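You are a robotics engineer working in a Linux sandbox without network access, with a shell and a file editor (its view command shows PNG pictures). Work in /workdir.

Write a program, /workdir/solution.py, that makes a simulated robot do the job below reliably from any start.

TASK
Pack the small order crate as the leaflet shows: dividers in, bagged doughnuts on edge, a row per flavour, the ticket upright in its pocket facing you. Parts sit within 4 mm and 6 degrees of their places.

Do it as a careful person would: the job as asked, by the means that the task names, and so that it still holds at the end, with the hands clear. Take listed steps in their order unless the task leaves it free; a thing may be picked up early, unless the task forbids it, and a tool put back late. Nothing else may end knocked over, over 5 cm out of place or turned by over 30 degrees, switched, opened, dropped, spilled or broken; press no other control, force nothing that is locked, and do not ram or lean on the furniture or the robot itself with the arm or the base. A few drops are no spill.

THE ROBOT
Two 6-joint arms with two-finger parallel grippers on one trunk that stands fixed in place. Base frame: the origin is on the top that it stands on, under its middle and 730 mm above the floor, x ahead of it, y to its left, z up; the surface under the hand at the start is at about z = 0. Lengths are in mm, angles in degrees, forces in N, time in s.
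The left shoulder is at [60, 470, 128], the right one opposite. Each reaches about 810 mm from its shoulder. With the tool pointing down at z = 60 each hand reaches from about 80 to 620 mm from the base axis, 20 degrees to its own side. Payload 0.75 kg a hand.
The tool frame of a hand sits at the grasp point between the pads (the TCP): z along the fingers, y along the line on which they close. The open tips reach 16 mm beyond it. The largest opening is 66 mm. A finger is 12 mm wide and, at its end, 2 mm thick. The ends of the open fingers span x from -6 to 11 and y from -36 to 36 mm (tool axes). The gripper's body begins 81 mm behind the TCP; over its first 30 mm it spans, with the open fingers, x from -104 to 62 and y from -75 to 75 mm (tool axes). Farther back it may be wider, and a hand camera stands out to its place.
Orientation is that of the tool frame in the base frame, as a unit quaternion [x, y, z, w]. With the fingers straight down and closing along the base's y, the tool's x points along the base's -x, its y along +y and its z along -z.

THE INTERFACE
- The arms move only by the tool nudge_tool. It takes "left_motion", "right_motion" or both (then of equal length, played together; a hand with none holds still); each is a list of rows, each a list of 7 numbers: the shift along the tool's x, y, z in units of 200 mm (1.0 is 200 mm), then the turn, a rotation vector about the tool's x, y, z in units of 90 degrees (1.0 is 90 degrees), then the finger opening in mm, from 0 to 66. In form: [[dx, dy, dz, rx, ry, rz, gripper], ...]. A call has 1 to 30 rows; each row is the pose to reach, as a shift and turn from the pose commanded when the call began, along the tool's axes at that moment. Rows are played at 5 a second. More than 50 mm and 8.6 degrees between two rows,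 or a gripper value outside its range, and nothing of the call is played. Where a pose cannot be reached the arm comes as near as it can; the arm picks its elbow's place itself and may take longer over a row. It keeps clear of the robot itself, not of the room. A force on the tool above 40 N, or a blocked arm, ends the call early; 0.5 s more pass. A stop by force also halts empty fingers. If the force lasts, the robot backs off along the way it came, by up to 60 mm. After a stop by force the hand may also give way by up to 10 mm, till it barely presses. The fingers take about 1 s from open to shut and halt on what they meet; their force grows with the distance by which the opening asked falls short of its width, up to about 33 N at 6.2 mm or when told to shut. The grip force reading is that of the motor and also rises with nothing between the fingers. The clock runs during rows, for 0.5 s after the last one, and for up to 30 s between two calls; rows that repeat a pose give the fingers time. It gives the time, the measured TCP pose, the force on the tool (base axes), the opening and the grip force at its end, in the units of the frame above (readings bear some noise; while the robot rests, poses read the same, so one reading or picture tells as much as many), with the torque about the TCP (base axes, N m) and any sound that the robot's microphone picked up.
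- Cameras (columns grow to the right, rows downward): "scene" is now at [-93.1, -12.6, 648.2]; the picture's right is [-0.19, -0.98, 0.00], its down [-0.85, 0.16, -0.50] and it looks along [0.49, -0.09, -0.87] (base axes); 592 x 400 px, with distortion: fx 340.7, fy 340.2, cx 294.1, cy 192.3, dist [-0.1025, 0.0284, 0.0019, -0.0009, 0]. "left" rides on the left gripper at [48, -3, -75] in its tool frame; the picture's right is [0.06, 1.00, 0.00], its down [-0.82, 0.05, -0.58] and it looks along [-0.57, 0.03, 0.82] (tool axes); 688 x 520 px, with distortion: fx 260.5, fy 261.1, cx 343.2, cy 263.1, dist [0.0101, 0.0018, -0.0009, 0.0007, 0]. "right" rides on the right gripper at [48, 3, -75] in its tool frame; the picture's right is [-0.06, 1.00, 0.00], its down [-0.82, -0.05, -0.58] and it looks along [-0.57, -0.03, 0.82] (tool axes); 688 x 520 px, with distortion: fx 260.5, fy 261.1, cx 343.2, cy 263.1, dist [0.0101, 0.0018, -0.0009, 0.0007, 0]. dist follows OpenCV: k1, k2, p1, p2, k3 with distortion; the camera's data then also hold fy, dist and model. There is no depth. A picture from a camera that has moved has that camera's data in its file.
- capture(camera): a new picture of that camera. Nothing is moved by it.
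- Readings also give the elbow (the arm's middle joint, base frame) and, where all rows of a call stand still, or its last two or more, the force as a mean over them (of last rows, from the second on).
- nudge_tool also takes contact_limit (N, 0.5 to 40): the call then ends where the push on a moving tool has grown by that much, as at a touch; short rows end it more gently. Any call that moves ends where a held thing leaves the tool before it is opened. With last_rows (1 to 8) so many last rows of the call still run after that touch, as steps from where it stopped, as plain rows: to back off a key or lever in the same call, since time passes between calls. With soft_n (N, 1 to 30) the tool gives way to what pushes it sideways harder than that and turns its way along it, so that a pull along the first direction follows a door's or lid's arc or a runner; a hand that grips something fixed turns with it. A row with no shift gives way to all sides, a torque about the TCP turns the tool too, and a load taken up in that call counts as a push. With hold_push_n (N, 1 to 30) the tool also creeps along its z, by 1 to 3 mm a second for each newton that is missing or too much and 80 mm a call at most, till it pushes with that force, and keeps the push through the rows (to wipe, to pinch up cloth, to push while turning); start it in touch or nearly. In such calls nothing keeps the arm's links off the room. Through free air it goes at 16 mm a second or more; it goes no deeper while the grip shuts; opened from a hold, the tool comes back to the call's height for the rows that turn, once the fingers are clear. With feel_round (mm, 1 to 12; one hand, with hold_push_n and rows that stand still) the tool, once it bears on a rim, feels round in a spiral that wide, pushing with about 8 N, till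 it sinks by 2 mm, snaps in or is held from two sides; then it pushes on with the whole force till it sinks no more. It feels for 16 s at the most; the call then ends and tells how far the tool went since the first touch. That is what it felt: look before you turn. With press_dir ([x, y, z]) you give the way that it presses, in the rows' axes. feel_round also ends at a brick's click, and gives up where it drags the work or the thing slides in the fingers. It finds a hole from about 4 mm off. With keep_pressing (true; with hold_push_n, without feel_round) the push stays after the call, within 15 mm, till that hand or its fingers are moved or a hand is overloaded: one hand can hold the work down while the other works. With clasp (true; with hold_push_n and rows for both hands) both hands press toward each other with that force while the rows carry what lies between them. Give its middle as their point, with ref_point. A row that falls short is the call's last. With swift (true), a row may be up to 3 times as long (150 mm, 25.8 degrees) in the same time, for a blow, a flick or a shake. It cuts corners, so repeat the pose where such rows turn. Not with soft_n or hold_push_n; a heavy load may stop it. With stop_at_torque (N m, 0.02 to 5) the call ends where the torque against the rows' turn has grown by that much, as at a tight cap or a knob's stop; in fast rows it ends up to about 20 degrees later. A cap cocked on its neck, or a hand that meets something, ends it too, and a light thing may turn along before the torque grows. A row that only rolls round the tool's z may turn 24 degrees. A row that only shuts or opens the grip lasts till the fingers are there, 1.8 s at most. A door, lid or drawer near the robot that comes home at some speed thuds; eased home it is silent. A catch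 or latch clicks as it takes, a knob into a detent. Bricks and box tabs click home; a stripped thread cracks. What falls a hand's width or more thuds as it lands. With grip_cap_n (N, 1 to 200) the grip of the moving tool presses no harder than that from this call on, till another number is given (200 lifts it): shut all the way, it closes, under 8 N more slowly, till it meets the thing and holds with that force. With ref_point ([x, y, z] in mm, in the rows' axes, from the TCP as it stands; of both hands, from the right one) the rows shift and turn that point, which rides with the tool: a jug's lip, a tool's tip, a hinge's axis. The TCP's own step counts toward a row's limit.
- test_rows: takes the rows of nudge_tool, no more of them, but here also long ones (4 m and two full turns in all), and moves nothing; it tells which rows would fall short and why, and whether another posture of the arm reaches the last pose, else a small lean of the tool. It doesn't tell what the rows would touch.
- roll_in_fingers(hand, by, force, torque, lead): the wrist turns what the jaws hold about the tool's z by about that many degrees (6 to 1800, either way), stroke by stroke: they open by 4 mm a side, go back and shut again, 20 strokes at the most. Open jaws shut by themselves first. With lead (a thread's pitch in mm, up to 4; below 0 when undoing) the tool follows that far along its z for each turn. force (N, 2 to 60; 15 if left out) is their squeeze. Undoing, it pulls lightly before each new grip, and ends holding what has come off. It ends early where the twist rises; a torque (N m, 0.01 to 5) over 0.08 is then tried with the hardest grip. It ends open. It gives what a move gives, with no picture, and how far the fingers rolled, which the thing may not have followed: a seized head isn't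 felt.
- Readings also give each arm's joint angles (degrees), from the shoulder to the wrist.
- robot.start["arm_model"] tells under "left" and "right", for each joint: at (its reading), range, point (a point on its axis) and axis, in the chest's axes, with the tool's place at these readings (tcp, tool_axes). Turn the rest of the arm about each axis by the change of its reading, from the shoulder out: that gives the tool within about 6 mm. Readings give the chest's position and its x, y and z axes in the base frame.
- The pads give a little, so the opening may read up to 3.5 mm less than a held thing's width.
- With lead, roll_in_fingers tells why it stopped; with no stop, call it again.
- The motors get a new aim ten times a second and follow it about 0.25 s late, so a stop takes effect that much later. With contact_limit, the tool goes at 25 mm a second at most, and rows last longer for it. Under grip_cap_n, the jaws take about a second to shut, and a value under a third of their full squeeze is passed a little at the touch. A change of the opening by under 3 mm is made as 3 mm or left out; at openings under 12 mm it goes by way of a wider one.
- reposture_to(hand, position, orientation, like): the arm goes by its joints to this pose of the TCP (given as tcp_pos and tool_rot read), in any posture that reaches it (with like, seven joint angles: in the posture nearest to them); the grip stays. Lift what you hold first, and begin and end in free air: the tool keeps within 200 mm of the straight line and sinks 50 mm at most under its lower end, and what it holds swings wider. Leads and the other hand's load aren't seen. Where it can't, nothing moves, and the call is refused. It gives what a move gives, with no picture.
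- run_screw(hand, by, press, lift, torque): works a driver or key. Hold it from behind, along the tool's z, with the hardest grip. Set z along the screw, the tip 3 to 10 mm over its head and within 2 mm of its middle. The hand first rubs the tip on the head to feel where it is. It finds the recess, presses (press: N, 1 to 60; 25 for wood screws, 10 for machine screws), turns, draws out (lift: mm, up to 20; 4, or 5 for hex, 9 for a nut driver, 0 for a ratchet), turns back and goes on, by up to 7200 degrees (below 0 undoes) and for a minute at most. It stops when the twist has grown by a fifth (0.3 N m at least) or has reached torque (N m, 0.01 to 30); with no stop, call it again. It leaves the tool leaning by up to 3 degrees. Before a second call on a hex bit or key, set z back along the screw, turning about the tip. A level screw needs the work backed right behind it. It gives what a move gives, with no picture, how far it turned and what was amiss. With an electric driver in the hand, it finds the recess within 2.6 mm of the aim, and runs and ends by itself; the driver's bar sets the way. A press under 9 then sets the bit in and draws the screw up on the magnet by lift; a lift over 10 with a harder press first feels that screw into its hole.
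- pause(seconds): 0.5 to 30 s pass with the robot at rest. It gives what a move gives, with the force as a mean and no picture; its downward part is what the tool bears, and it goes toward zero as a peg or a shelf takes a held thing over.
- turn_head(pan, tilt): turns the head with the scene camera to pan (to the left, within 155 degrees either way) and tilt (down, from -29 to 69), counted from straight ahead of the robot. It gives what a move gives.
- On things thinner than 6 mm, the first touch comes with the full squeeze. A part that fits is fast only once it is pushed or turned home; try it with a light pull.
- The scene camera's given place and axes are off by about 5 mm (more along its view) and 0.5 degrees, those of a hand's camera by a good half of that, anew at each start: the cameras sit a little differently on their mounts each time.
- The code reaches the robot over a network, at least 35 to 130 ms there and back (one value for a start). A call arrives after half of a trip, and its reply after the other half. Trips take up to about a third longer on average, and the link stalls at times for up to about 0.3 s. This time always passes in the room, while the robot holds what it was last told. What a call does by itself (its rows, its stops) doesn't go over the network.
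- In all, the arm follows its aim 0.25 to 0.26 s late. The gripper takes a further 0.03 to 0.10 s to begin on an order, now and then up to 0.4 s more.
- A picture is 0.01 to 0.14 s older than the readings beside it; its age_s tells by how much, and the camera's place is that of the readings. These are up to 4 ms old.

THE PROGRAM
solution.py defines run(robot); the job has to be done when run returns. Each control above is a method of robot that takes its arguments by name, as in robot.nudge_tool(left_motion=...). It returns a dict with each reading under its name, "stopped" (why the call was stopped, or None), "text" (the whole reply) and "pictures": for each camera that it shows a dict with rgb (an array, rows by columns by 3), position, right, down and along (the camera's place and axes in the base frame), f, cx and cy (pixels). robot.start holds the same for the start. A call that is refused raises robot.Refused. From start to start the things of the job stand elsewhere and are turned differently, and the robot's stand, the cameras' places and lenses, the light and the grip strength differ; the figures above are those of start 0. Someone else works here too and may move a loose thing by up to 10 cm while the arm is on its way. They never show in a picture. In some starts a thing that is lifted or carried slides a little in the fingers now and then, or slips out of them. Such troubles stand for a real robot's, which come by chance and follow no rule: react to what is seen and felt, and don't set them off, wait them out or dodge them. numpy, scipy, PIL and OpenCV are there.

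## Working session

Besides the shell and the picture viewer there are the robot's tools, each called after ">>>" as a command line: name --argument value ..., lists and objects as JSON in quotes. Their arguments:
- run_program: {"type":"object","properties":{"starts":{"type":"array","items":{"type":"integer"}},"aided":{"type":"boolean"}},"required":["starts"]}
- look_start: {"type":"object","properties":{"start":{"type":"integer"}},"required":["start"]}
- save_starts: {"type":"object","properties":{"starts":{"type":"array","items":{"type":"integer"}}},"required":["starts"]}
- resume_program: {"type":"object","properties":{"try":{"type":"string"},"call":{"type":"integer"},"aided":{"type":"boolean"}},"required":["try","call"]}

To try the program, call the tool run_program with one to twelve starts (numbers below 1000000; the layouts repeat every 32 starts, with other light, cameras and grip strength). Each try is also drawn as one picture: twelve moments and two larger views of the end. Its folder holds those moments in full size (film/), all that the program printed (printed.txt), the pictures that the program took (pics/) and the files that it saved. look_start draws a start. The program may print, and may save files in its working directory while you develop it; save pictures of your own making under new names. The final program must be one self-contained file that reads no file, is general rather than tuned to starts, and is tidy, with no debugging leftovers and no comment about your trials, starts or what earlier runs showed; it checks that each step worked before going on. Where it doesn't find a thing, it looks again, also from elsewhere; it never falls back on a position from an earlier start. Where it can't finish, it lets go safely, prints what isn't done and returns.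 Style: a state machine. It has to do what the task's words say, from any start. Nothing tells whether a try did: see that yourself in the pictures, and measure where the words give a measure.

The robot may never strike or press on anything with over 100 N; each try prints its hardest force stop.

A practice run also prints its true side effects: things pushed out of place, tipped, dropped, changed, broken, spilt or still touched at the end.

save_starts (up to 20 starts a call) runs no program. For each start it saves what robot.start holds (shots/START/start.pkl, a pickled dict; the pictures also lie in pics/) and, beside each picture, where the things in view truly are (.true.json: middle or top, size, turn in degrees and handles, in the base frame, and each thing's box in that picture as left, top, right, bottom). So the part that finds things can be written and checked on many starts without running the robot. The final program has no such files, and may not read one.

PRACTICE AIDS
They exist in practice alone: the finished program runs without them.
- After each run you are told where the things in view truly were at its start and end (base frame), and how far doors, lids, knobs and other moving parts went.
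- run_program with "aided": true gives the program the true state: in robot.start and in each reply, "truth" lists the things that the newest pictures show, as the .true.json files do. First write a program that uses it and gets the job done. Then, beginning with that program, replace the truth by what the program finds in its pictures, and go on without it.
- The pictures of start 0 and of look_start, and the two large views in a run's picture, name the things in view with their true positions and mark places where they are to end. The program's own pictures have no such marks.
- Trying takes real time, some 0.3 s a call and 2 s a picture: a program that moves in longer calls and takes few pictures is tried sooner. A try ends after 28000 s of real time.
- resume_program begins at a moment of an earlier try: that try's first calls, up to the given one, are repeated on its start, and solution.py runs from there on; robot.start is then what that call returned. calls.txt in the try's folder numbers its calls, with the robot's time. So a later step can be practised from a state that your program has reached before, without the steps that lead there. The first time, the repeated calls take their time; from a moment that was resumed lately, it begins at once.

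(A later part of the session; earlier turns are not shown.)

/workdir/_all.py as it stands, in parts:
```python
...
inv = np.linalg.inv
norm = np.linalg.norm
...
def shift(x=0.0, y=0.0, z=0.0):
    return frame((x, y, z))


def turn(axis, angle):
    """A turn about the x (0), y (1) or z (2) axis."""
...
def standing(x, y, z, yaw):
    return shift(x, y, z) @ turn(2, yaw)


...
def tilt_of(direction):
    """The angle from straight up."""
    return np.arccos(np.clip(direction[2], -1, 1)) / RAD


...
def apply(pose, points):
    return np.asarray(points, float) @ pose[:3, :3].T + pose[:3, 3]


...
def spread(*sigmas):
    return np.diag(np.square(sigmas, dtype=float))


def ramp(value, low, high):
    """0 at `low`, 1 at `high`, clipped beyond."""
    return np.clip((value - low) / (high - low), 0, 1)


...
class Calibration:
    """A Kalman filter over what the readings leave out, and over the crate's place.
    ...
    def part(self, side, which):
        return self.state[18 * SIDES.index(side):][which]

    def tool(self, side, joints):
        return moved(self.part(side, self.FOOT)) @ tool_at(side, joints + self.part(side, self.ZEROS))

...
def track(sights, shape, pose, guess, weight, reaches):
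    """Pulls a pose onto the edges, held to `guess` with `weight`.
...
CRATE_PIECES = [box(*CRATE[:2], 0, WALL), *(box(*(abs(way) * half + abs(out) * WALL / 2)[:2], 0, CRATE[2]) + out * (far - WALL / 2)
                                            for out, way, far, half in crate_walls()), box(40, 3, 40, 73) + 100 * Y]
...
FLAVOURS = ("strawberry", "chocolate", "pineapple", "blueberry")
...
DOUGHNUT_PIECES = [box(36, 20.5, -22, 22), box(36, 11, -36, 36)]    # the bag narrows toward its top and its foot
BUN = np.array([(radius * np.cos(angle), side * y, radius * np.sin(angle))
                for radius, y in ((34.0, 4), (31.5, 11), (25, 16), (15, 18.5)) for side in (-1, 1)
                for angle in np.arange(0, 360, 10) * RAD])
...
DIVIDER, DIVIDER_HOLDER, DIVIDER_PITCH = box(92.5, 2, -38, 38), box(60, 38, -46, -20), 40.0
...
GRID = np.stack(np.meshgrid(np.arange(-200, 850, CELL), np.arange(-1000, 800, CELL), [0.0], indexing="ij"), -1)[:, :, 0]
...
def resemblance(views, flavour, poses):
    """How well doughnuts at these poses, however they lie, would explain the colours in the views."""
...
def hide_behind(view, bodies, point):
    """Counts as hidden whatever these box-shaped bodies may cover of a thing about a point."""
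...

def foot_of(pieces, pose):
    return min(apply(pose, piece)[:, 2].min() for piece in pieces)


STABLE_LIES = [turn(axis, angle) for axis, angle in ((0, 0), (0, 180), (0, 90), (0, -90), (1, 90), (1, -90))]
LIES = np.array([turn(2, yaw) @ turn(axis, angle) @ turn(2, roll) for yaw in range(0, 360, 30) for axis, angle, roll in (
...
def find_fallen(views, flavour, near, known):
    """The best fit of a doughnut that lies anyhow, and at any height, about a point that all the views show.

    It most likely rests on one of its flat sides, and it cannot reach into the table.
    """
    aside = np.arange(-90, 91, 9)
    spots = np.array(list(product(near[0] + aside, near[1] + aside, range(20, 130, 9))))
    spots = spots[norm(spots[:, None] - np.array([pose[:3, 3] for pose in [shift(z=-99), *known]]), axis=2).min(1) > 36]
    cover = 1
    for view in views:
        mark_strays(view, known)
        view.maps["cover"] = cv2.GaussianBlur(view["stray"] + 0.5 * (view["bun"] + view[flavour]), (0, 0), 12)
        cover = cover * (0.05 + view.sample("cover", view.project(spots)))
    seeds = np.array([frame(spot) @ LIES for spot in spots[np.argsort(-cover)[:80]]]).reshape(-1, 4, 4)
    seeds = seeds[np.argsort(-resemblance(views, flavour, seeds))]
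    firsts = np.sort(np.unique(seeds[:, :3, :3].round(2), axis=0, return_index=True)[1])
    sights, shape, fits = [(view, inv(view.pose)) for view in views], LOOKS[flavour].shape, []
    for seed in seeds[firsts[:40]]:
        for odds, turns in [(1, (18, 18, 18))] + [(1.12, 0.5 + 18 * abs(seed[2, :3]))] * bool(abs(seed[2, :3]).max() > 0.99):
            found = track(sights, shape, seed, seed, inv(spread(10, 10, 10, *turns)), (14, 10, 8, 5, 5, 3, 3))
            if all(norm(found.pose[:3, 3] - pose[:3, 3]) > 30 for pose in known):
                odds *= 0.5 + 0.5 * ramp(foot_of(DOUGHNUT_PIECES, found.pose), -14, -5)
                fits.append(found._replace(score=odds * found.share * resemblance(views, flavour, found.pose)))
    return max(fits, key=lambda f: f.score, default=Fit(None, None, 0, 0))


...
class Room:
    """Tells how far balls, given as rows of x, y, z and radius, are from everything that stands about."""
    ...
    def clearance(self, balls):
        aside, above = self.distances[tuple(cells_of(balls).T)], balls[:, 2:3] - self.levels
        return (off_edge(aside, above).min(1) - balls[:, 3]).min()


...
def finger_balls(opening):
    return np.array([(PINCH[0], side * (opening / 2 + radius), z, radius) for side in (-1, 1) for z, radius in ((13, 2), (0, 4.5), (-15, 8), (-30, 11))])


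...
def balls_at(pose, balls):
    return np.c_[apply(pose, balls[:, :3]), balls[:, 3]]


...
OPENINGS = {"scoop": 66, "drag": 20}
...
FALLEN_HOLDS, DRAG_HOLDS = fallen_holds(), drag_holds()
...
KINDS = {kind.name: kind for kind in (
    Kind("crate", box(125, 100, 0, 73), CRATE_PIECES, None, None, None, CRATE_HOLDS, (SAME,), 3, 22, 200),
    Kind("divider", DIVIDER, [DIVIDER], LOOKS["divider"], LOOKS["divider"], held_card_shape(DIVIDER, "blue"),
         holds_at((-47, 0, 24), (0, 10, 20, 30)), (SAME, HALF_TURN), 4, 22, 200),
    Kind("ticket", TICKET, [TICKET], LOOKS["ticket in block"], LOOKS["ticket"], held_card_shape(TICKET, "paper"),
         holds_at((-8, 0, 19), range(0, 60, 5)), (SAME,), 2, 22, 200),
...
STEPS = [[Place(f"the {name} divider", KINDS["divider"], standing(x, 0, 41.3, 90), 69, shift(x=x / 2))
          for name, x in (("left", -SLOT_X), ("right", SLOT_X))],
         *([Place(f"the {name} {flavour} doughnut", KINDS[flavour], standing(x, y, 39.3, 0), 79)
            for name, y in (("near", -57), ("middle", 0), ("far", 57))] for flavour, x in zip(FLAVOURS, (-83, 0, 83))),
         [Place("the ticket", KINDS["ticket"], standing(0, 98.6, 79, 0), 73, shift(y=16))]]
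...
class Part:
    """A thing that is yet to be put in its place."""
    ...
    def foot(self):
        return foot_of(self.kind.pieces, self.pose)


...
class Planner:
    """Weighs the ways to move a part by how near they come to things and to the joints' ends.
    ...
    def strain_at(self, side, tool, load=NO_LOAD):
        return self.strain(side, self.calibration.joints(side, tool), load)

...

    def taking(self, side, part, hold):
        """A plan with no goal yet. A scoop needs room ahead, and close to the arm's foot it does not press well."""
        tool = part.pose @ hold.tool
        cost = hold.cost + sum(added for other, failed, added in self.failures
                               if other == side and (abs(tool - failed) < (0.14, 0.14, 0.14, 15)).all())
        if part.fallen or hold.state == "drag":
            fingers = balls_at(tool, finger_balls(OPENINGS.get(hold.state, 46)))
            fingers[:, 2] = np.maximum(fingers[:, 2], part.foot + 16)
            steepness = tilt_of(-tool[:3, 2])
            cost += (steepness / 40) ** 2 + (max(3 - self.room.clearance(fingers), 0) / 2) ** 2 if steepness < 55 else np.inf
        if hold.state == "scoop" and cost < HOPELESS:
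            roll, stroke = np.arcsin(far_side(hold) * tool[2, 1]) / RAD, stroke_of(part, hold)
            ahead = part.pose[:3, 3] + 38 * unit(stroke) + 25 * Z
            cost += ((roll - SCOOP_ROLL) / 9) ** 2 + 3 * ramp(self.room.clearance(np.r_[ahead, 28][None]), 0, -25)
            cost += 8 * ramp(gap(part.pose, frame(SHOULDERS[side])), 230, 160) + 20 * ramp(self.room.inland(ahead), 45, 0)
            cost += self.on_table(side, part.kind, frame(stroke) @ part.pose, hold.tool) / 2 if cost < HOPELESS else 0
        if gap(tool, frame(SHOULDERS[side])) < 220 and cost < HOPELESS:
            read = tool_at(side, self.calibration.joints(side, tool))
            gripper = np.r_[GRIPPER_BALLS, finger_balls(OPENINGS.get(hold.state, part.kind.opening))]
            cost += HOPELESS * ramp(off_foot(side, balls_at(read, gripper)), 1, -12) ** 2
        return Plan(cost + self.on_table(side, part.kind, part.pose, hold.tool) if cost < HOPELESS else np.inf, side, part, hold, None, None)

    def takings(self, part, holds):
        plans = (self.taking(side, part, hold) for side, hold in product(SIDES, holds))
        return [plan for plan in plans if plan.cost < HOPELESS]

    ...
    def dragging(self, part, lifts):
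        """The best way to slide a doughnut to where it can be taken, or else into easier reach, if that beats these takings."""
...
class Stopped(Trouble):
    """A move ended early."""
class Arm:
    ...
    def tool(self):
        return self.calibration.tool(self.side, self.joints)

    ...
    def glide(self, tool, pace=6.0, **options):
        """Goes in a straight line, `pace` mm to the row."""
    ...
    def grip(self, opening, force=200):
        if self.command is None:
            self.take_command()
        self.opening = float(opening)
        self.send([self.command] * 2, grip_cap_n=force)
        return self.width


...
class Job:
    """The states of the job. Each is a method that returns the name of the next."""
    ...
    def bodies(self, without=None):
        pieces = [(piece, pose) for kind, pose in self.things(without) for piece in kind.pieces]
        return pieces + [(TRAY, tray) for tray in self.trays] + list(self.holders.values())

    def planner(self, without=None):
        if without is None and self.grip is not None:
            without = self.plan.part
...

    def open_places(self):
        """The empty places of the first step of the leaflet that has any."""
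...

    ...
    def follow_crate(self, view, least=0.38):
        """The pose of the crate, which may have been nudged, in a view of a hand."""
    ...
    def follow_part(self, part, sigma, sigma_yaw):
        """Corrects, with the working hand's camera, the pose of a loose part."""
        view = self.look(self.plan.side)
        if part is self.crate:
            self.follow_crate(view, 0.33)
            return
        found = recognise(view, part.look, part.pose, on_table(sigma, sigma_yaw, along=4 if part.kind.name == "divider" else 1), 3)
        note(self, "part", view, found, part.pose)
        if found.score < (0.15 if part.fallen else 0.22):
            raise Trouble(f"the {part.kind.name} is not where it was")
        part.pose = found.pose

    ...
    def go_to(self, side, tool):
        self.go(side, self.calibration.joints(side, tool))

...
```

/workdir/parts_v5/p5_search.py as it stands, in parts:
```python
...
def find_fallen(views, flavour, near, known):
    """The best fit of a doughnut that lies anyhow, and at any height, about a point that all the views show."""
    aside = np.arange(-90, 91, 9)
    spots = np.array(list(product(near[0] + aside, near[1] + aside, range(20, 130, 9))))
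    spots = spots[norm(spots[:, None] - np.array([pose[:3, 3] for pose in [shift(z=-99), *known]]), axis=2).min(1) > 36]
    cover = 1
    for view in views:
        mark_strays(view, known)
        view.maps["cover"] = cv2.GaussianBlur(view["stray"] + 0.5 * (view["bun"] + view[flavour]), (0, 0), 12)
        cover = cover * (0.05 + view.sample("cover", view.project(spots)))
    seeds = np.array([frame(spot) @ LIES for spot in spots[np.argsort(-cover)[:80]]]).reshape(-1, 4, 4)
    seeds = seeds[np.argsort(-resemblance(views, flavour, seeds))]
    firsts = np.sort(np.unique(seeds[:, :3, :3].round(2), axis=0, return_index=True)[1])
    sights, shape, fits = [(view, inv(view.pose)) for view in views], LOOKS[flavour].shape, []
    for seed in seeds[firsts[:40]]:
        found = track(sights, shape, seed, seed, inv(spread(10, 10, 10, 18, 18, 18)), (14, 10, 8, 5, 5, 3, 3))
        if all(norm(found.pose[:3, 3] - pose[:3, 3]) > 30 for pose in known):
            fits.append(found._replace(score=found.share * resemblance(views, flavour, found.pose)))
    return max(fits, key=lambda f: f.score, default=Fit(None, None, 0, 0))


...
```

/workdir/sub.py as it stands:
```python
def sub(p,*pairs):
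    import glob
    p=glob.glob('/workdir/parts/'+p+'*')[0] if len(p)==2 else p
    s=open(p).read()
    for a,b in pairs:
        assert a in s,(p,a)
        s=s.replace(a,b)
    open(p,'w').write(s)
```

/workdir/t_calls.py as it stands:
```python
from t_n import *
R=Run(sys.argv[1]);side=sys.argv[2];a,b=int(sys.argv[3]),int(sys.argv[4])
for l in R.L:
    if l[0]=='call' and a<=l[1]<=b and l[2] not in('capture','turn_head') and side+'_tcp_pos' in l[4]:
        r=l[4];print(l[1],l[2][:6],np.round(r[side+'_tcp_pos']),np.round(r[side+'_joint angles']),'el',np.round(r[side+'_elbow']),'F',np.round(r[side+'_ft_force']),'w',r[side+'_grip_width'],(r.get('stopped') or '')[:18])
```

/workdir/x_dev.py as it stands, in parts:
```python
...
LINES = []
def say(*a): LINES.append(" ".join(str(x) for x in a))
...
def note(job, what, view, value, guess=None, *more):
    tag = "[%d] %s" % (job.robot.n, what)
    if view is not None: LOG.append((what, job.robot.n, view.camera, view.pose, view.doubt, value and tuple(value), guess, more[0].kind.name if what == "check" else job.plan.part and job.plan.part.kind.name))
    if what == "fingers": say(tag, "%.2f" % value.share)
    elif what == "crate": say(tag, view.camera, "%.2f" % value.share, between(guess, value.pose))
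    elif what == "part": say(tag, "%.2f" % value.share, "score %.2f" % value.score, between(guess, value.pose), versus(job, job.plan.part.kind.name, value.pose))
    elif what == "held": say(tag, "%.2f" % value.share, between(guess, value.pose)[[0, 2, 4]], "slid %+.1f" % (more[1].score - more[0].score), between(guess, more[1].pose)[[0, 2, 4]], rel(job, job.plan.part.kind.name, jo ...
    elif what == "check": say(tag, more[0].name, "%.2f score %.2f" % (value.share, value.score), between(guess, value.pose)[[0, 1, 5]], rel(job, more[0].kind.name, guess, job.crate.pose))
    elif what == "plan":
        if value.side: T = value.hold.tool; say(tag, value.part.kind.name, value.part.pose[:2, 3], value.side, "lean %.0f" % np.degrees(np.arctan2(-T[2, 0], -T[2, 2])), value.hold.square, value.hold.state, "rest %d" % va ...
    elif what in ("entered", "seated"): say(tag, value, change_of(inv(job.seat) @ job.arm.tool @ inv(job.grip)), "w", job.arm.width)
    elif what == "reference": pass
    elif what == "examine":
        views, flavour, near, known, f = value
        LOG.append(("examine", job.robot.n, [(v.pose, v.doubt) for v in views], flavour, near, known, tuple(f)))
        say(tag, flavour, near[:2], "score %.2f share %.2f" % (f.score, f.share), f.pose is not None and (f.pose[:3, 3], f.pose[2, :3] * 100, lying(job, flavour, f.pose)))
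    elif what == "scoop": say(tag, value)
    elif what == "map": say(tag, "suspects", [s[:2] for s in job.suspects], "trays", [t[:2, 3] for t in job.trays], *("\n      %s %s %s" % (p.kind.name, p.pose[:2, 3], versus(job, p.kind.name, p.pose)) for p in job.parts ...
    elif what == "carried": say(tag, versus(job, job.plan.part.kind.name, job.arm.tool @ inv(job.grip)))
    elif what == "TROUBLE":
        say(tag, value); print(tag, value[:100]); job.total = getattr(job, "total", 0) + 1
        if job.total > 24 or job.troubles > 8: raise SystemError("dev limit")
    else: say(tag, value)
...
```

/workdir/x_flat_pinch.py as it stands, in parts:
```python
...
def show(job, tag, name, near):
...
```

View /workdir/pics/a.png

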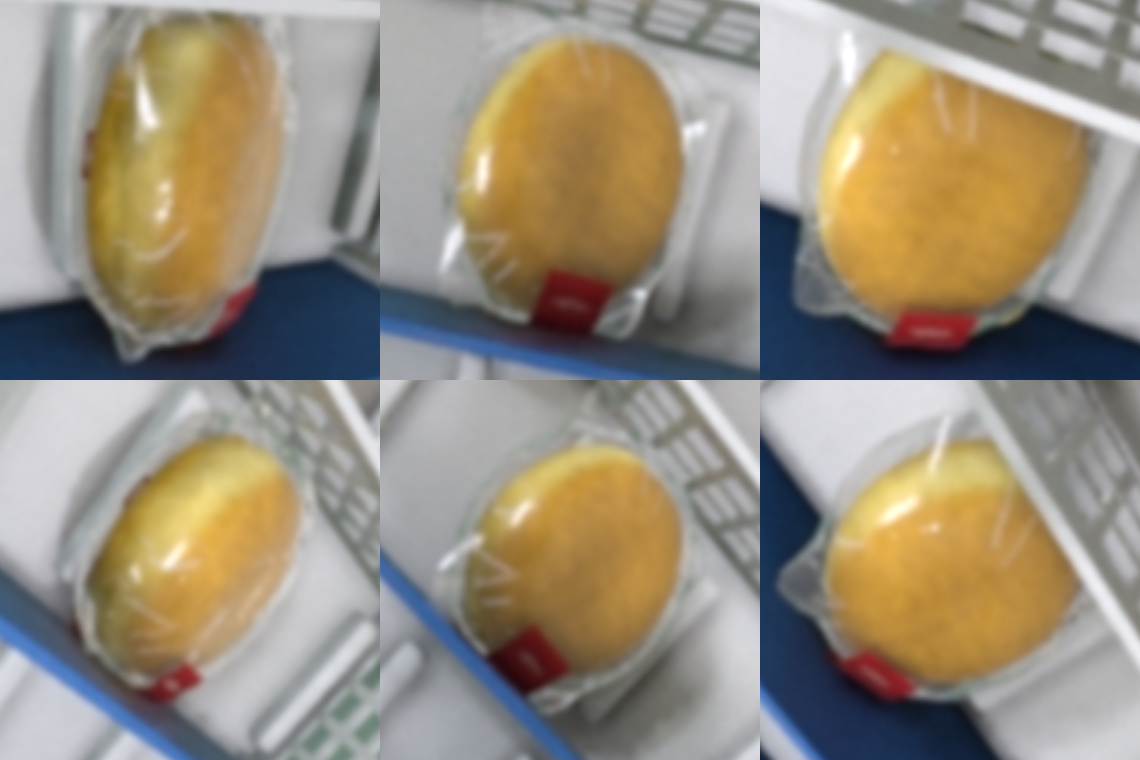

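```bash
cd /workdir && export OMP_NUM_THREADS=1 OPENBLAS_NUM_THREADS=1 && python - <<'EOF'
from sub import sub
sub('p5',
("""def foot_of(pieces, pose):
    return min(apply(pose, piece)[:, 2].min() for piece in pieces)


""",""),
("""    \"\"\"The best fit of a doughnut that lies anyhow, and at any height, about a point that all the views show.

    It most likely rests on one of its flat sides, and it cannot reach into the table.
    \"\"\"
""","""    \"\"\"The best fit of a doughnut that lies anyhow, and at any height, about a point that all the views show.\"\"\"
"""),
("""        for odds, turns in [(1, (18, 18, 18))] + [(1.12, 0.5 + 18 * abs(seed[2, :3]))] * bool(abs(seed[2, :3]).max() > 0.99):
            found = track(sights, shape, seed, seed, inv(spread(10, 10, 10, *turns)), (14, 10, 8, 5, 5, 3, 3))
            if all(norm(found.pose[:3, 3] - pose[:3, 3]) > 30 for pose in known):
                odds *= 0.5 + 0.5 * ramp(foot_of(DOUGHNUT_PIECES, found.pose), -14, -5)
                fits.append(found._replace(score=odds * found.share * resemblance(views, flavour, found.pose)))
""","""        found = track(sights, shape, seed, seed, inv(spread(10, 10, 10, 18, 18, 18)), (14, 10, 8, 5, 5, 3, 3))
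        if all(norm(found.pose[:3, 3] - pose[:3, 3]) > 30 for pose in known):
            fits.append(found._replace(score=found.share * resemblance(views, flavour, found.pose)))
"""))
sub('p6',("""        return foot_of(self.kind.pieces, self.pose)""","""        \"\"\"The height of a doughnut's lowest point.\"\"\"
        return apply(self.pose, 1.07 * BUN)[:, 2].min()"""),
("""            fingers = balls_at(tool, finger_balls(OPENINGS.get(hold.state, 46)))
            fingers[:, 2] = np.maximum(fingers[:, 2], part.foot + 16)
            steepness = tilt_of(-tool[:3, 2])
            cost += (steepness / 40) ** 2 + (max(3 - self.room.clearance(fingers), 0) / 2) ** 2 if steepness < 55 else np.inf
""","""            steepness = tilt_of(-tool[:3, 2])
            cost += (steepness / 40) ** 2 + self.squeeze(tool, OPENINGS.get(hold.state, 46), part.foot) if steepness < 55 else np.inf
"""),
("""    def taking(self, side, part, hold):""","""    def squeeze(self, tool, opening, floor):
        \"\"\"The cost of what stands so far above a floor that it is in the fingers' way, or between them.\"\"\"
        fingers = balls_at(tool, finger_balls(opening))
        span = np.linspace(fingers[0], fingers[len(fingers) // 2], 20) * (1, 1, 1, 0)
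        fingers[:, 2], span[:, 2] = np.maximum(fingers[:, 2], floor + 16), np.maximum(span[:, 2], floor + 45)
        return (max(3 - self.room.clearance(fingers), 0) / 2) ** 2 + 25 * (self.room.clearance(span) < 0)

    def taking(self, side, part, hold):"""))
sub('p8',
("""            self.follow_crate(view, 0.33)
            return
""","""            self.follow_crate(view, 0.33)
            return
        if part.fallen:
            hide_behind(view, self.bodies(part), part.pose[:3, 3])
"""))
EOF
cat > t_lane.py <<'EOF'
from t_n import *
cal=Calibration({});C0=np.where(GRID[...,0]>560,280,0)*1.0
def best(crate,part,packed,n=2):
    B=[(p,crate) for p in CRATE_PIECES]+[(DIVIDER,crate@p.pose) for p in STEPS[0]]+[(q,crate@p.pose) for p in packed for q in DOUGHNUT_PIECES]
    pl=Planner(cal,Room(C0,B),[]);T=sorted(pl.takings(part,FALLEN_HOLDS),key=lambda p:p.cost)[:n];o=''
    for p in T:
        t=inv(crate)@part.pose@p.hold.tool
        o+=' | %.1f %s %s close(%.1f,%.1f) steep %.0f'%(p.cost,p.side[0],p.hold.state,t[0,1],t[1,1],tilt_of(-t[:3,2]))
    d=pl.dragging(part,T)
    return o+(' DRAG %.1f %s'%(d.cost,(inv(crate)@d.goal)[:2,3].round()) if d.side else '')
if __name__=='__main__':
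  for cx,cy in ((205,-78),(350,-60)):
    crate=standing(cx,cy,0,-90)
    for x,y,z,R,name in ((-83,-10,31,turn(2,90)@turn(0,90)@turn(2,39),'tilt39 z across'),(-83,-10,31,turn(2,90)@turn(0,90)@turn(2,-39),'tilt-39 z across'),(0,0,31,turn(2,90)@turn(0,90),'flat z across'),(0,0,24,turn(0,90),'flat z along'),(0,0,24,turn(0,-90),'flat z along-'),(0,50,26,turn(0,80),'flat z along end'),(0,50,26,turn(0,-80),'flat z along- end'),(83,-50,26,turn(0,80),'flat near end'),(83,-50,26,turn(0,-80),'flat near end-')):
        print(cx,name,best(crate,Part(KINDS['strawberry'],crate@shift(x,y,z)@R),[],1))
EOF
python t_lane.py
```

```text
205 tilt39 z across  | 16.1 l scoop close(-0.0,1.0) steep 11
205 tilt-39 z across  | 15.1 l grasp close(-0.0,0.8) steep 41
205 flat z across  | 15.3 r scoop close(0.0,-0.9) steep 20
205 flat z along  | 3.8 r scoop close(0.0,-0.9) steep 20
205 flat z along-  | 4.7 r scoop close(-0.0,-0.9) steep 20
205 flat z along end  | 6.7 r scoop close(0.0,-0.9) steep 25
205 flat z along- end  | 20.0 r scoop close(-0.0,-0.9) steep 30 DRAG 8.2 [ 0. 10.]
205 flat near end  | 17.0 r scoop close(0.0,-0.8) steep 40 DRAG 8.0 [ 83. -10.]
205 flat near end-  | 6.7 r scoop close(-0.0,-0.9) steep 25
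350 tilt39 z across  | 16.1 l scoop close(-0.0,-1.0) steep 11
350 tilt-39 z across  | 14.6 l grasp close(-0.0,0.8) steep 39
350 flat z across  | 15.3 r scoop close(0.0,-0.9) steep 20
350 flat z along  | 3.8 r scoop close(0.0,-0.9) steep 20
350 flat z along-  | 5.0 r scoop close(-0.0,0.9) steep 20
350 flat z along end  | 6.7 r scoop close(0.0,-0.9) steep 25
350 flat z along- end  | 20.0 r scoop close(-0.0,-0.9) steep 30 DRAG 8.2 [-0. 10.]
350 flat near end  | 17.0 r scoop close(0.0,-0.8) steep 40 DRAG 8.0 [ 83. -10.]
350 flat near end-  | 6.7 r scoop close(-0.0,0.9) steep 25
```

```bash
cd /workdir && cat > x_lane.py <<'EOF'
# ---- fault injection: a doughnut is let go, tipped, over a lane of the crate
RND = np.random.default_rng(int(time.time()))
_align = Job.align
def align(job):
    part, arm = job.plan.part, job.arm
    n = sum("DROPPED" in l for l in LINES)
    if part.kind.name in FLAVOURS and n < 4 and not getattr(job, "just", 0) and len(job.open_places()) > 1 and RND.random() < 0.8:
        pl = job.planner()
        for _ in range(300):
            pose = job.crate.pose @ shift(job.plan.place.pose[0, 3] + RND.uniform(-3, 3), RND.uniform(-45, 45), 112) @ turn(2, RND.choice((0, 0, 90, 180, 180, 270)) + RND.uniform(-8, 8)) @ turn(0, RND.choice((-40, 40)))
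            tool = pose @ job.grip
            if pl.strain_at(arm.side, tool) < 1 and pl.strain_at(arm.side, shift(z=50) @ tool, job.load) < 1:
                job.go_to(arm.side, shift(z=50) @ tool); arm.glide(tool, 8); arm.grip(66); arm.glide(shift(z=50) @ tool, 10); arm.grip(0)
                say("DROPPED at", apply(inv(job.crate.pose), pose[:3, 3])); job.just = 1
                raise Stopped("dropped on purpose")
    return _align(job)
Job.align = align
_check = Job.check
def check(job):
    job.just = 0
    return _check(job)
Job.check = check
EOF
sed -i 's/if job.total > 24 or job.troubles > 8/if job.total > 24 or job.troubles > 5/' x_dev.py; python build.py x_dev.py x_lane.py
```

```text
(no output)
```

>>> run_program --starts '[2,8,11,25]' --aided true

```text
start 2: the program ran to its end; ended at 1687 s after 731 calls; force stops 0; side effects: none; picture: runs/048_start2/film.png
truly, at the start (base frame, mm): small order crate middle [332.0, -70.0, 37.0], turned -90.0 degrees; sealed strawberry doughnut middle [271.0, 135.0, 40.0], turned -90.0 degrees; sealed strawberry doughnut middle [449.0, 333.0, 36.0], turned -73.0 degrees; sealed strawberry doughnut middle [158.0, -27.0, 36.0], turned 91.0 degrees; sealed chocolate doughnut middle [217.0, 349.0, 36.0], turned -54.0 degrees; sealed chocolate doughnut middle [143.0, 179.0, 36.0], turned -136.0 degrees; sealed chocolate doughnut middle [195.0, -384.0, 36.0], turned -150.0 degrees; sealed pineapple doughnut middle [563.0, 194.0, 36.0], turned 13.0 degrees; sealed pineapple doughnut middle [139.0, -264.0, 36.0], turned 44.0 degrees; sealed pineapple doughnut middle [466.0, -257.0, 36.0], turned -78.0 degrees; crate divider middle [302.0, -476.0, 46.0], turned -91.0 degrees; crate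 divider middle [301.0, -516.0, 46.0], turned -91.0 degrees; order ticket middle [302.0, 357.0, 39.0], turned -79.0 degrees; sealed blueberry doughnut middle [328.0, 135.0, 40.0], turned -90.0 degrees; sealed blueberry doughnut middle [385.0, -359.0, 40.0], turned -90.0 degrees; ribbed steel tray middle [328.0, 177.0, 8.0], turned -90.0 degrees
truly, at the end (base frame, mm): small order crate middle [307.0, -67.0, 37.0], turned -84.0 degrees; sealed strawberry doughnut middle [295.0, 16.0, 40.0], turned 96.0 degrees; sealed strawberry doughnut middle [350.0, 19.0, 40.0], turned 97.0 degrees; sealed strawberry doughnut middle [236.0, 10.0, 40.0], turned 96.0 degrees; sealed chocolate doughnut middle [303.0, -67.0, 40.0], turned 97.0 degrees; sealed chocolate doughnut middle [358.0, -61.0, 40.0], turned 96.0 degrees; sealed chocolate doughnut middle [246.0, -73.0, 40.0], turned -84.0 degrees; sealed pineapple doughnut middle [256.0, -158.0, 40.0], turned -84.0 degrees; sealed pineapple doughnut middle [312.0, -149.0, 40.0], turned -84.0 degrees; sealed pineapple doughnut middle [368.0, -144.0, 40.0], turned 96.0 degrees; crate divider middle [308.0, -109.0, 42.0], turned -84.0 degrees; crate divider middle [299.0, -27.0, 42.0], turned -84.0 degrees; order ticket middle [402.0, -57.0, 79.0], turned -84.0 degrees; sealed blueberry doughnut middle [385.0, -359.0, 40.0], turned -90.0 degrees; divider holder middle [302.0, -497.0, 13.0], turned -91.0 degrees; ticket holder middle [305.0, 357.0, 12.0], turned -79.0 degrees
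[102] TROUBLE align: dropped on purpose
[135] TROUBLE scoop: the left arm was stopped (stopped: stopped in row 5 (left hand): the held thing left the tool
[241] TROUBLE align: dropped on purpose
[382] TROUBLE align: dropped on purpose
[451] TROUBLE align: dropped on purpose
The crate is packed.
1.2/0 0.8/0 2.4/0 1.1/0 2.7/1 1.1/0 0.9/1 2.4/0 2.3/0 1.2/0 1.1/0 0.4/3
cpu 277

start 8: the program ran to its end; ended at 762 s after 282 calls; force stops 0; side effects: none; picture: runs/048_start8/film.png
truly, at the start (base frame, mm): small order crate middle [300.0, -71.0, 37.0], turned -85.0 degrees; sealed strawberry doughnut middle [453.0, -75.0, 36.0], turned 91.0 degrees; sealed strawberry doughnut middle [474.0, 364.0, 36.0], turned 104.0 degrees; sealed strawberry doughnut middle [78.0, -221.0, 36.0], turned 141.0 degrees; sealed chocolate doughnut middle [131.0, 74.0, 36.0], turned -54.0 degrees; sealed chocolate doughnut middle [275.0, 418.0, 36.0], turned 45.0 degrees; sealed chocolate doughnut middle [189.0, -374.0, 36.0], turned 149.0 degrees; sealed pineapple doughnut middle [486.0, 201.0, 36.0], turned -61.0 degrees; sealed pineapple doughnut middle [271.0, -275.0, 40.0], turned -90.0 degrees; sealed pineapple doughnut middle [328.0, -359.0, 40.0], turned -90.0 degrees; crate divider middle [372.0, -461.0, 46.0], turned -76.0 degrees; crate divider middle [382.0, -500.0, 46.0], turned -76.0 degrees; order ticket middle [262.0, 319.0, 39.0], turned -88.0 degrees; piston middle [448.0, 500.0, 62.0], turned -90.0 degrees; return spring middle [378.0, 500.0, 15.0], turned -90.0 degrees; plunger knob middle [316.0, 500.0, 15.0], turned -90.0 degrees
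truly, at the end (base frame, mm): small order crate middle [300.0, -70.0, 37.0], turned -85.0 degrees; sealed strawberry doughnut middle [453.0, -75.0, 36.0], turned 91.0 degrees; sealed strawberry doughnut middle [474.0, 364.0, 36.0], turned 104.0 degrees; sealed strawberry doughnut middle [78.0, -221.0, 36.0], turned 141.0 degrees; sealed chocolate doughnut middle [131.0, 74.0, 36.0], turned -54.0 degrees; sealed chocolate doughnut middle [275.0, 418.0, 36.0], turned 45.0 degrees; sealed chocolate doughnut middle [189.0, -374.0, 36.0], turned 149.0 degrees; sealed pineapple doughnut middle [486.0, 201.0, 36.0], turned -61.0 degrees; sealed pineapple doughnut middle [271.0, -275.0, 40.0], turned -90.0 degrees; crate divider middle [300.0, -112.0, 42.0], turned -85.0 degrees; crate divider middle [292.0, -29.0, 42.0], turned -85.0 degrees; order ticket middle [262.0, 319.0, 39.0], turned -88.0 degrees; piston middle [448.0, 500.0, 62.0], turned -90.0 degrees; pump barrel middle [448.0, 580.0, 38.0], turned -90.0 degrees; return spring middle [378.0, 500.0, 15.0], turned -90.0 degrees; plunger knob middle [316.0, 500.0, 15.0], turned -90.0 degrees
[82] TROUBLE insert: the divider has left the fingers
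[94] TROUBLE choose: no divider is in sight
[100] TROUBLE choose: no divider is in sight
[144] TROUBLE choose: no divider is in sight
[190] TROUBLE choose: no divider is in sight
[236] TROUBLE choose: no divider is in sight
[282] TROUBLE choose: no divider is in sight
^^^^^^^^^^^^^^^^
SystemError: dev limit

1.1/0 0.8/0 235.4/4 185.6/4 141.3/4 184.7/31 219.6/31 262.4/31 119.5/5 126.3/5 155.4/5 405.2/3
cpu 393

start 11: the program ran to its end; ended at 2222 s after 956 calls; force stops 0; side effects: none; picture: runs/048_start11/film.png
truly, at the start (base frame, mm): small order crate middle [335.0, -58.0, 37.0], turned -89.0 degrees; sealed strawberry doughnut middle [116.0, 13.0, 36.0], turned -58.0 degrees; sealed strawberry doughnut middle [478.0, 146.0, 36.0], turned 107.0 degrees; sealed strawberry doughnut middle [171.0, -245.0, 36.0], turned 8.0 degrees; sealed chocolate doughnut middle [201.0, 331.0, 36.0], turned -88.0 degrees; sealed chocolate doughnut middle [138.0, 146.0, 36.0], turned 56.0 degrees; sealed chocolate doughnut middle [336.0, -350.0, 40.0], turned -87.0 degrees; sealed pineapple doughnut middle [558.0, 263.0, 36.0], turned 168.0 degrees; sealed pineapple doughnut middle [331.0, -266.0, 40.0], turned -87.0 degrees; sealed pineapple doughnut middle [132.0, -87.0, 36.0], turned 174.0 degrees; crate divider middle [330.0, -467.0, 46.0], turned -61.0 degrees; crate divider middle [350.0, -502.0, 46.0], turned -61.0 degrees; order ticket middle [342.0, 320.0, 39.0], turned -89.0 degrees; sealed blueberry doughnut middle [328.0, 135.0, 40.0], turned -90.0 degrees; ribbed steel tray middle [328.0, 177.0, 8.0], turned -90.0 degrees; sealed blueberry doughnut middle [450.0, -343.0, 40.0], turned -87.0 degrees
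truly, at the end (base frame, mm): small order crate middle [339.0, -56.0, 37.0], turned -90.0 degrees; sealed strawberry doughnut middle [392.0, 28.0, 40.0], turned 91.0 degrees; sealed strawberry doughnut middle [336.0, 24.0, 40.0], turned -90.0 degrees; sealed strawberry doughnut middle [277.0, 27.0, 40.0], turned 91.0 degrees; sealed chocolate doughnut middle [277.0, -56.0, 40.0], turned 90.0 degrees; sealed chocolate doughnut middle [335.0, -56.0, 40.0], turned -90.0 degrees; sealed chocolate doughnut middle [389.0, -54.0, 40.0], turned -89.0 degrees; sealed pineapple doughnut middle [277.0, -140.0, 40.0], turned 90.0 degrees; sealed pineapple doughnut middle [393.0, -139.0, 40.0], turned -89.0 degrees; sealed pineapple doughnut middle [336.0, -139.0, 40.0], turned 90.0 degrees; crate divider middle [335.0, -97.0, 42.0], turned -90.0 degrees; crate divider middle [335.0, -14.0, 42.0], turned -90.0 degrees; order ticket middle [434.0, -56.0, 79.0], turned -90.0 degrees; piston middle [448.0, 500.0, 62.0], turned -90.0 degrees; sealed blueberry doughnut middle [450.0, -343.0, 40.0], turned -87.0 degrees; pump barrel middle [448.0, 580.0, 38.0], turned -90.0 degrees
[128] TROUBLE align: dropped on purpose
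[247] TROUBLE align: dropped on purpose
[299] TROUBLE set_down: the right arm was stopped (stopped: stopped in row 6 (right hand): the held thing left the
[401] TROUBLE align: dropped on purpose
[576] TROUBLE align: dropped on purpose
[788] TROUBLE grasp: the right arm was stopped (stopped: stopped in row 4 (right hand): the held thing left the to
[818] TROUBLE grasp: the right arm was stopped (stopped: stopped in row 6 (right hand): the held thing left the to
[848] TROUBLE grasp: the right arm was stopped (stopped: stopped in row 4 (right hand): the held thing left the to
The crate is packed.
1.0/0 1.0/0 1.7/1 3.1/0 1.3/1 1.7/0 0.9/0 4.1/1 1.9/0 0.9/0 0.9/1 0.1/3
cpu 369

start 25: the program ran to its end; ended at 2040 s after 765 calls; force stops 0; side effects: oc crate is still touched; picture: runs/048_start25/film.png
truly, at the start (base frame, mm): small order crate middle [316.0, -61.0, 37.0], turned -90.0 degrees; sealed strawberry doughnut middle [138.0, 279.0, 36.0], turned -26.0 degrees; sealed strawberry doughnut middle [271.0, 206.0, 40.0], turned 91.0 degrees; sealed strawberry doughnut middle [353.0, -278.0, 40.0], turned -93.0 degrees; sealed chocolate doughnut middle [137.0, 161.0, 36.0], turned -174.0 degrees; sealed chocolate doughnut middle [462.0, 142.0, 36.0], turned -108.0 degrees; sealed chocolate doughnut middle [114.0, -195.0, 36.0], turned 54.0 degrees; sealed pineapple doughnut middle [499.0, 258.0, 36.0], turned -94.0 degrees; sealed pineapple doughnut middle [296.0, -275.0, 40.0], turned -93.0 degrees; sealed pineapple doughnut middle [348.0, -362.0, 40.0], turned -93.0 degrees; crate divider middle [327.0, -468.0, 46.0], turned -70.0 degrees; crate divider middle [340.0, -505.0, 46.0], turned -70.0 degrees; order ticket middle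 [328.0, 352.0, 39.0], turned -87.0 degrees; sealed blueberry doughnut middle [328.0, 135.0, 40.0], turned -90.0 degrees; ribbed steel tray middle [328.0, 177.0, 8.0], turned -90.0 degrees; leaflet middle [609.0, -45.0, 133.0], turned -90.0 degrees
truly, at the end (base frame, mm): small order crate middle [210.0, -33.0, 37.0], turned -93.0 degrees; sealed strawberry doughnut middle [270.0, 44.0, 40.0], turned 88.0 degrees; sealed strawberry doughnut middle [522.0, -463.0, 36.0], turned 179.0 degrees; sealed strawberry doughnut middle [201.0, 47.0, 32.0], turned 177.0 degrees; sealed chocolate doughnut middle [137.0, 161.0, 36.0], turned -174.0 degrees; sealed chocolate doughnut middle [462.0, 142.0, 36.0], turned -108.0 degrees; sealed chocolate doughnut middle [87.0, -191.0, 36.0], turned 94.0 degrees; sealed pineapple doughnut middle [499.0, 258.0, 36.0], turned -94.0 degrees; sealed pineapple doughnut middle [296.0, -275.0, 40.0], turned -93.0 degrees; sealed pineapple doughnut middle [348.0, -362.0, 40.0], turned -93.0 degrees; crate divider middle [205.0, -74.0, 42.0], turned -93.0 degrees; crate divider middle [208.0, 8.0, 42.0], turned -93.0 degrees; order ticket middle [328.0, 352.0, 39.0], turned -87.0 degrees; sealed blueberry doughnut middle [329.0, 143.0, 40.0], turned -93.0 degrees; ribbed steel tray middle [332.0, 185.0, 8.0], turned -93.0 degrees; sealed blueberry doughnut middle [404.0, -364.0, 40.0], turned -96.0 degrees
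[100] TROUBLE align: dropped on purpose
[200] TROUBLE grasp: the strawberry is not where it was
[233] TROUBLE grasp: the right arm was stopped (stopped: stopped in row 7 (right hand): the held thing left the to
[366] TROUBLE align: dropped on purpose
[409] TROUBLE grasp: the strawberry is not where it was
[448] TROUBLE set_down: the strawberry has left the fingers
[541] TROUBLE grasp: the fingers landed on the strawberry
[615] TROUBLE set_down: the strawberry has left the fingers
[701] TROUBLE grasp: the strawberry is not where it was
[765] TROUBLE grasp: the strawberry is not where it was
^^^^^^^^^^^^^^^^
SystemError: dev limit

1.2/0 1.0/0 48.0/90 12.6/90 3.9/1 172.9/7 198.3/7 233.9/81 221.5/0 184.9/0 160.6/0 392.7/6
cpu 516
```

```bash
cd /workdir && awk -F'[][]' '$2>=58 && $2<=95' runs/048_start8/notes.txt | grep -v "^  *[a-z]" | cut -c1-170 | head -24; export OMP_NUM_THREADS=1; python t_calls.py 048_start8 right 66 84 | cut -c1-40,95-170; echo; awk -F'[][]' '$2>=540' runs/048_start11/notes.txt | grep "far choc\|misfit" | cut -c1-170 | head -30
```

```text
[59] part 0.80 score 0.80 [0.5 0.1 0.  0.  0.  0.1] true-err [ 0.7  0.5  0.  -0.1] tilt 0
[64] grasp 2.8
[65] held 0.51 [ 0.1 -0.   0. ] slid +0.1 [-4.3 -0.3  0.1] true-err [-3.9  0.2  0.  -0.9] tilt 0
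[70] crate right 0.78 [-0.2  0.1 -0.1 -0.  -0.   0. ]
[70] held 0.64 [-0.5 -1.7  0.8] slid +12.8 [-0.5 -1.7  0.8] true-err [ 1.2 -0.8  0.9 -0.9] tilt 0
[73] hover [-0.   0.3  0.4  0.2 -0.1 -0.1]
[75] held 0.65 [ 0.1 -0.1  0. ] slid +0.3 [ 0.2 -0.5 -0.3] true-err [ 0.   0.5 -0.5 -0.2] tilt 1
[75] feet [-13.6 -13.3]
[75] entered True [ 0.2  0.5 52.3  0.3 -0.1 -0.1] w 2.8
[80] seated False [-1.3  0.4 20.4  0.3  0.   0. ] w 0.0
[82] TROUBLE insert: the divider has left the fingers
[94] crate scene 0.55 [ 0.1 -0.3  0.5 -0.  -0.1 -0. ]
[94] map suspects [array([ 358.1, -462.6]), array([235.2, 308.7]), array([ 582.8, -265.7]), array([225.9, 483.6]), array([329. , 686.8])] trays [array([329.8, 178.5]), ar
[94] TROUBLE choose: no divider is in sight
66 nudge_ [ 341. -509.  118.] [ -9. -10.1.  0. -2.] w 2.8 
67 nudge_ [ 341. -510.  179.] [ -9. -13.1.  0. -2.] w 2.8 
68 nudge_ [278. -43. 184.] [62. 25.  0. ] w 2.8 
69 nudge_ [248. -17. 182.] [67. 27.  0. ] w 2.8 
72 nudge_ [256. -40. 171.] [65. 23.  0.  2.8 
73 nudge_ [250. -36. 154.] [66. 23.  0.  2.8 
74 nudge_ [250. -35. 133.] [66. 24.  0. ] w 2.8 
76 nudge_ [251. -35.  99.] [66. 25.  0.  0.0 stopped in row 11 
77 repost [250. -35.  99.] [66. 25.  0. ] w 0.0 
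78 nudge_ [250. -35. 101.] [66. 25.  0. ] w 0.0 stopped in row 3 (
79 repost [250. -35. 102.] [66. 25.  0. ] w 0.0 
80 nudge_ [249. -36. 102.] [66. 25.  0. ] w 0.0 stopped in row 3 (
81 repost [249. -35. 102.] [66. 25.  0. ] w 0.0 
82 nudge_ [249. -35. 103.] [66. 25.  0. ] w 0.0 
83 nudge_ [249. -35. 103.] [66. 25.  0. ] w 0.0 
84 pause [249. -35. 104.] [66. 25.  0. 7 w 0.0 

[744] misfit [ 1.5 -0.1 -0.  -0.   0.   0. ]
[744] misfit [ 1.1  0.7 -0.   0.2  0.  -0. ]
[744] misfit [-1.5 -4.4  0.   0.  -0.   3.8]
[744] misfit [ 2.3  1.7 -0.  -0.  -0.   0.4]
[744] misfit [-1.3  1.4 -0.   0.  -0.   0.4]
[744] misfit [ 0.1 -0.8  0.   0.  -0.   0.1]
[744] misfit [-0.3  2.4  0.   0.  -0.   0.7]
[744] misfit [-1.9  3.8  0.   0.  -0.   1.5]
[744] check the far chocolate doughnut 0.46 score 0.42 [-1.7  3.4  0.7] true-err [ 3.1 -3.5 -0.8 -1. ] tilt 0
[744] misfit [ 0.3 -1.  -0.  -0.   0.   0.4]
[744] misfit [-0.1  0.9  0.  -0.   0.  -1. ]
[744] misfit [ 0.3  0.2  0.  -0.  -0.   2.2]
[744] misfit [ 0.7 -0.4  1.   2.1  0.8  0.2]
[925] plan chocolate [130.  -99.2] right lean 0 True grasp rest 1 cost 9.8 the far chocolate doughnut true-err [-6.  -0.2  0.   0. ] tilt 0
[951] check the far chocolate doughnut 0.40 score 0.33 [-1.6 -1.4 -0.1] true-err [ 2.1  4.3 -0.8 -1. ] tilt 0
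[955] misfit [ 1.  -0.2 -0.  -0.   0.   0.1]
[955] misfit [ 0.5  0.4 -0.   0.1  0.   0. ]
[955] misfit [-1.  -1.1  0.   0.  -0.   1.6]
[955] misfit [ 2.4  0.9 -0.  -0.  -0.   0.7]
[955] misfit [-1.3  0.6 -0.   0.  -0.  -0.2]
[955] misfit [ 0.1 -1.5 -0.   0.  -0.  -0.4]
[955] misfit [-0.1  0.4 -0.  -0.  -0.  -0.1]
[955] misfit [-1.4 -3.  -0.   0.  -0.   1.3]
[955] check the far chocolate doughnut 0.47 score 0.42 [-1.3 -2.8  0.8] true-err [ 1.8  2.7 -0.7 -1.1] tilt 0
[955] misfit [ 0.5 -1.7 -0.  -0.   0.   0.4]
[955] misfit [-0.1  0.2 -0.  -0.   0.  -0.6]
[955] misfit [ 0.5 -0.4  0.  -0.  -0.   2.2]
[955] misfit [ 0.7  0.9  1.3 -0.1  1.2  0.6]
```

```bash
cd /workdir && for s in 25 ; do awk -F'[][]' '$2>=98' runs/048_start$s/notes.txt | grep "examine\|plan\|TROUB\|stroke\|scoop\|grasp\|check" | sed 's/array//g; s/true-err.*//; s/  */ /g' | cut -c1-170 | head -64; done
```

```text
[100] TROUBLE align: dropped on purpose
[116] examine strawberry [349.2 32.9] score 0.21 share 0.48 (([337.7, 32.8, 52.4]), ([ -0.4, -1.4, -100. ]), 'TRUE [340. 30. 52.] tilt 90 yaw -67.0')
[116] plan strawberry [337.7 32.8] right lean -165 False grasp rest -1 cost 21.7 [ 550. -400.] 
[127] grasp 40.8
[143] examine strawberry [ 551.7 -399.1] score 0.69 share 0.79 (([ 554.8, -399.7, 33.5]), ([-99.7, -6.9, -3.1]), 'TRUE [ 555. -402. 36.] tilt 90 yaw -45.0')
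[143] plan strawberry [ 554.8 -399.7] right lean 90 False grasp rest 0 cost 9.0 [ 550. -460.] 
[153] grasp 41.6
[168] examine strawberry [ 550.2 -460.4] score 0.64 share 0.71 (([ 552.3, -460. , 35.2]), ([-99.9, -4.4, 1.9]), 'TRUE [ 554. -463. 36.] tilt 90 yaw 4.0')
[168] plan strawberry [ 552.3 -460. ] right lean 45 False grasp rest 1 cost 3.0 [ 550. -460.] 
[178] grasp 40.8
[193] examine strawberry [ 550.3 -459.9] score 0.62 share 0.68 (([ 552.5, -460.3, 37.5]), ([ 5.2, -8.3, 99.5]), 'TRUE [ 552. -463. 36.] tilt 0 yaw 45.0')
[193] plan strawberry [134.5 281.6] left lean 0 True grasp rest 1 cost 0.0 the far strawberry doughnut 
[200] TROUBLE grasp: the strawberry is not where it was
[219] examine strawberry [211.3 322.6] score 0.39 share 0.47 (([212.8, 321.5, 36.4]), ([ 1.2, -3.3, 99.9]), 'TRUE [215. 320. 36.] tilt 0 yaw -27.0')
[219] plan strawberry [ 552.5 -460.3] right lean 0 True grasp rest 1 cost 0.0 the near strawberry doughnut 
[230] grasp 40.8
[233] TROUBLE grasp: the right arm was stopped (stopped: stopped in row 7 (right hand): the held thing left the tool; the commanded pose is now the measured one)
[289] examine strawberry [ 440.1 -408.6] score 0.55 share 0.71 (([ 491.7, -438.9, 19.5]), ([ 0.3, 100. , 2. ]), 'TRUE [ 494. -442. 21.] tilt 90 yaw 72.0')
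[289] plan strawberry [ 491.7 -438.9] right lean 0 False scoop rest 1 cost 3.9 [ 520. -460.] 
[298] stroke [ 0.2 22.9 35. 0. 0.1 -0. ]
[300] scoop 56.7
[302] scoop 54.9
[318] examine strawberry [ 520.2 -459.2] score 0.64 share 0.73 (([ 520.1, -460.8, 37.3]), ([ -1., -1., 100.]), 'TRUE [ 522. -463. 36.] tilt 0 yaw 179.0')
[318] plan strawberry [212.8 321.5] left lean 0 True grasp rest 1 cost 0.0 the far strawberry doughnut 
[329] grasp 40.8
[346] check the far strawberry doughnut 0.45 score 0.38 [ 1. -0.6 -0.1] 
[346] plan strawberry [ 354. -276.3] right lean 0 True grasp rest 1 cost 0.0 the near strawberry doughnut 
[358] grasp 40.6
[366] TROUBLE align: dropped on purpose
[382] examine strawberry [306.9 9.8] score 0.49 share 0.64 (([310.4, 12.1, 46.8]), ([-47.3, 36.6, 80.1]), 'TRUE [312. 10. 47.] tilt 39 yaw -172.0')
[382] plan strawberry [310.4 12.1] right lean 0 False drag rest 1 cost 21.9 [190.4 12.1] 
[403] examine strawberry [190.4 12.1] score 0.48 share 0.65 (([194.4, 13.2, 50.1]), ([-53.7, 39.1, 74.8]), 'TRUE [197. 11. 47.] tilt 41 yaw -171.0')
[403] plan strawberry [194.4 13.2] right lean 30 False grasp rest 1 cost 1.5 [130. 50.] 
[409] TROUBLE grasp: the strawberry is not where it was
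[427] examine strawberry [192.6 14.4] score 0.52 share 0.66 (([195.2, 13.5, 47.9]), ([-54.3, 34.7, 76.5]), 'TRUE [197. 11. 47.] tilt 41 yaw -171.0')
[434] examine chocolate [ 85.8 -188.3] score 0.54 share 0.63 (([ 85.2, -187.3, 36.1]), ([ 7.8, 1.9, 99.7]), 'TRUE [ 88. -191. 36.] tilt 0 yaw 93.0')
[434] plan strawberry [195.2 13.5] right lean -15 False grasp rest 1 cost 8.9 [ 430. -130.] 
[445] grasp 49.9
[448] TROUBLE set_down: the strawberry has left the fingers
[503] examine strawberry [ 571.4 -124.6] score 0.07 share 0.16 (([ 561.2, -203.8, 32.3]), ([-99.9, -0.5, 4.9]), 'TRUE [ 522. -463. 36.] tilt 0 yaw 179.0')
[509] examine strawberry [ 555.1 -228.5] score 0.09 share 0.22 (([ 559.1, -200.7, 25.4]), ([ 10.4, 61. , -78.5]), 'TRUE [ 522. -463. 36.] tilt 0 yaw 179.0')
[515] examine strawberry [ 420. -133.2] score 0.05 share 0.17 (([ 514.2, -101.7, 84.8]), ([ -6.9, 97.8, -19.8]), 'TRUE [261. 33. 40.] tilt 0 yaw 93.0')
[522] examine strawberry [569.1 84.9] score 0.03 share 0.13 (([565.3, 76.3, 41.1]), ([-100. , -1.6, -0.2]), 'TRUE [261. 33. 40.] tilt 0 yaw 93.0')
[529] examine strawberry [193.9 22.4] score 0.50 share 0.64 (([197. , 26.6, 46.2]), ([-51.2, 38.6, 76.8]), 'TRUE [199. 24. 46.] tilt 41 yaw -178.0')
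[529] plan strawberry [197. 26.6] right lean 0 False grasp rest 1 cost 15.0 [ 400. -100.] 
[541] TROUBLE grasp: the fingers landed on the strawberry
[600] examine strawberry [194. 34.8] score 0.34 share 0.44 (([196. , 35.9, 44.7]), ([-48.8, 31.7, 81.3]), 'TRUE [199. 35. 46.] tilt 43 yaw -180.0')
[600] plan strawberry [196. 35.9] right lean -15 False grasp rest 1 cost 8.2 [ 400. -100.] 
[612] grasp 52.3
[615] TROUBLE set_down: the strawberry has left the fingers
[670] examine strawberry [ 393. -103.] score 0.04 share 0.14 (([ 485. , -189.7, 117.5]), ([-99.1, 12.2, -6.2]), 'TRUE [ 522. -463. 36.] tilt 0 yaw 179.0')
[676] examine strawberry [ 572.1 -125. ] score 0.08 share 0.19 (([559.1, -98.9, 57.2]), ([-63.4, -25.8, 72.9]), 'TRUE [265. 58. 40.] tilt 0 yaw 88.0')
[682] examine strawberry [ 566.5 -233.7] score 0.07 share 0.19 (([ 552.9, -206.2, 44.8]), ([-70.6, -7.7, -70.4]), 'TRUE [ 522. -463. 36.] tilt 0 yaw 179.0')
[689] examine strawberry [565.8 87.4] score 0.04 share 0.14 (([549.2, 89.4, 29.6]), ([ 1.9, 4.6, -99.9]), 'TRUE [265. 58. 40.] tilt 0 yaw 88.0')
[696] examine strawberry [183.8 65.5] score 0.40 share 0.55 (([193.5, 65.6, 30. ]), ([-56.3, 82. , 10.6]), 'TRUE [195. 62. 32.] tilt 90 yaw 176.0')
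[696] plan strawberry [193.5 65.6] left lean 90 False grasp rest 0 cost 20.8 [430. 380.] 
[701] TROUBLE grasp: the strawberry is not where it was
[760] examine strawberry [188.9 65.8] score 0.36 share 0.51 (([195.9, 59.7, 28.5]), ([-60.9, 78.3, 12.6]), 'TRUE [198. 57. 32.] tilt 90 yaw 177.0')
[760] plan strawberry [195.9 59.7] left lean -90 False grasp rest 0 cost 22.6 [430. 380.] 
[765] TROUBLE grasp: the strawberry is not where it was
```

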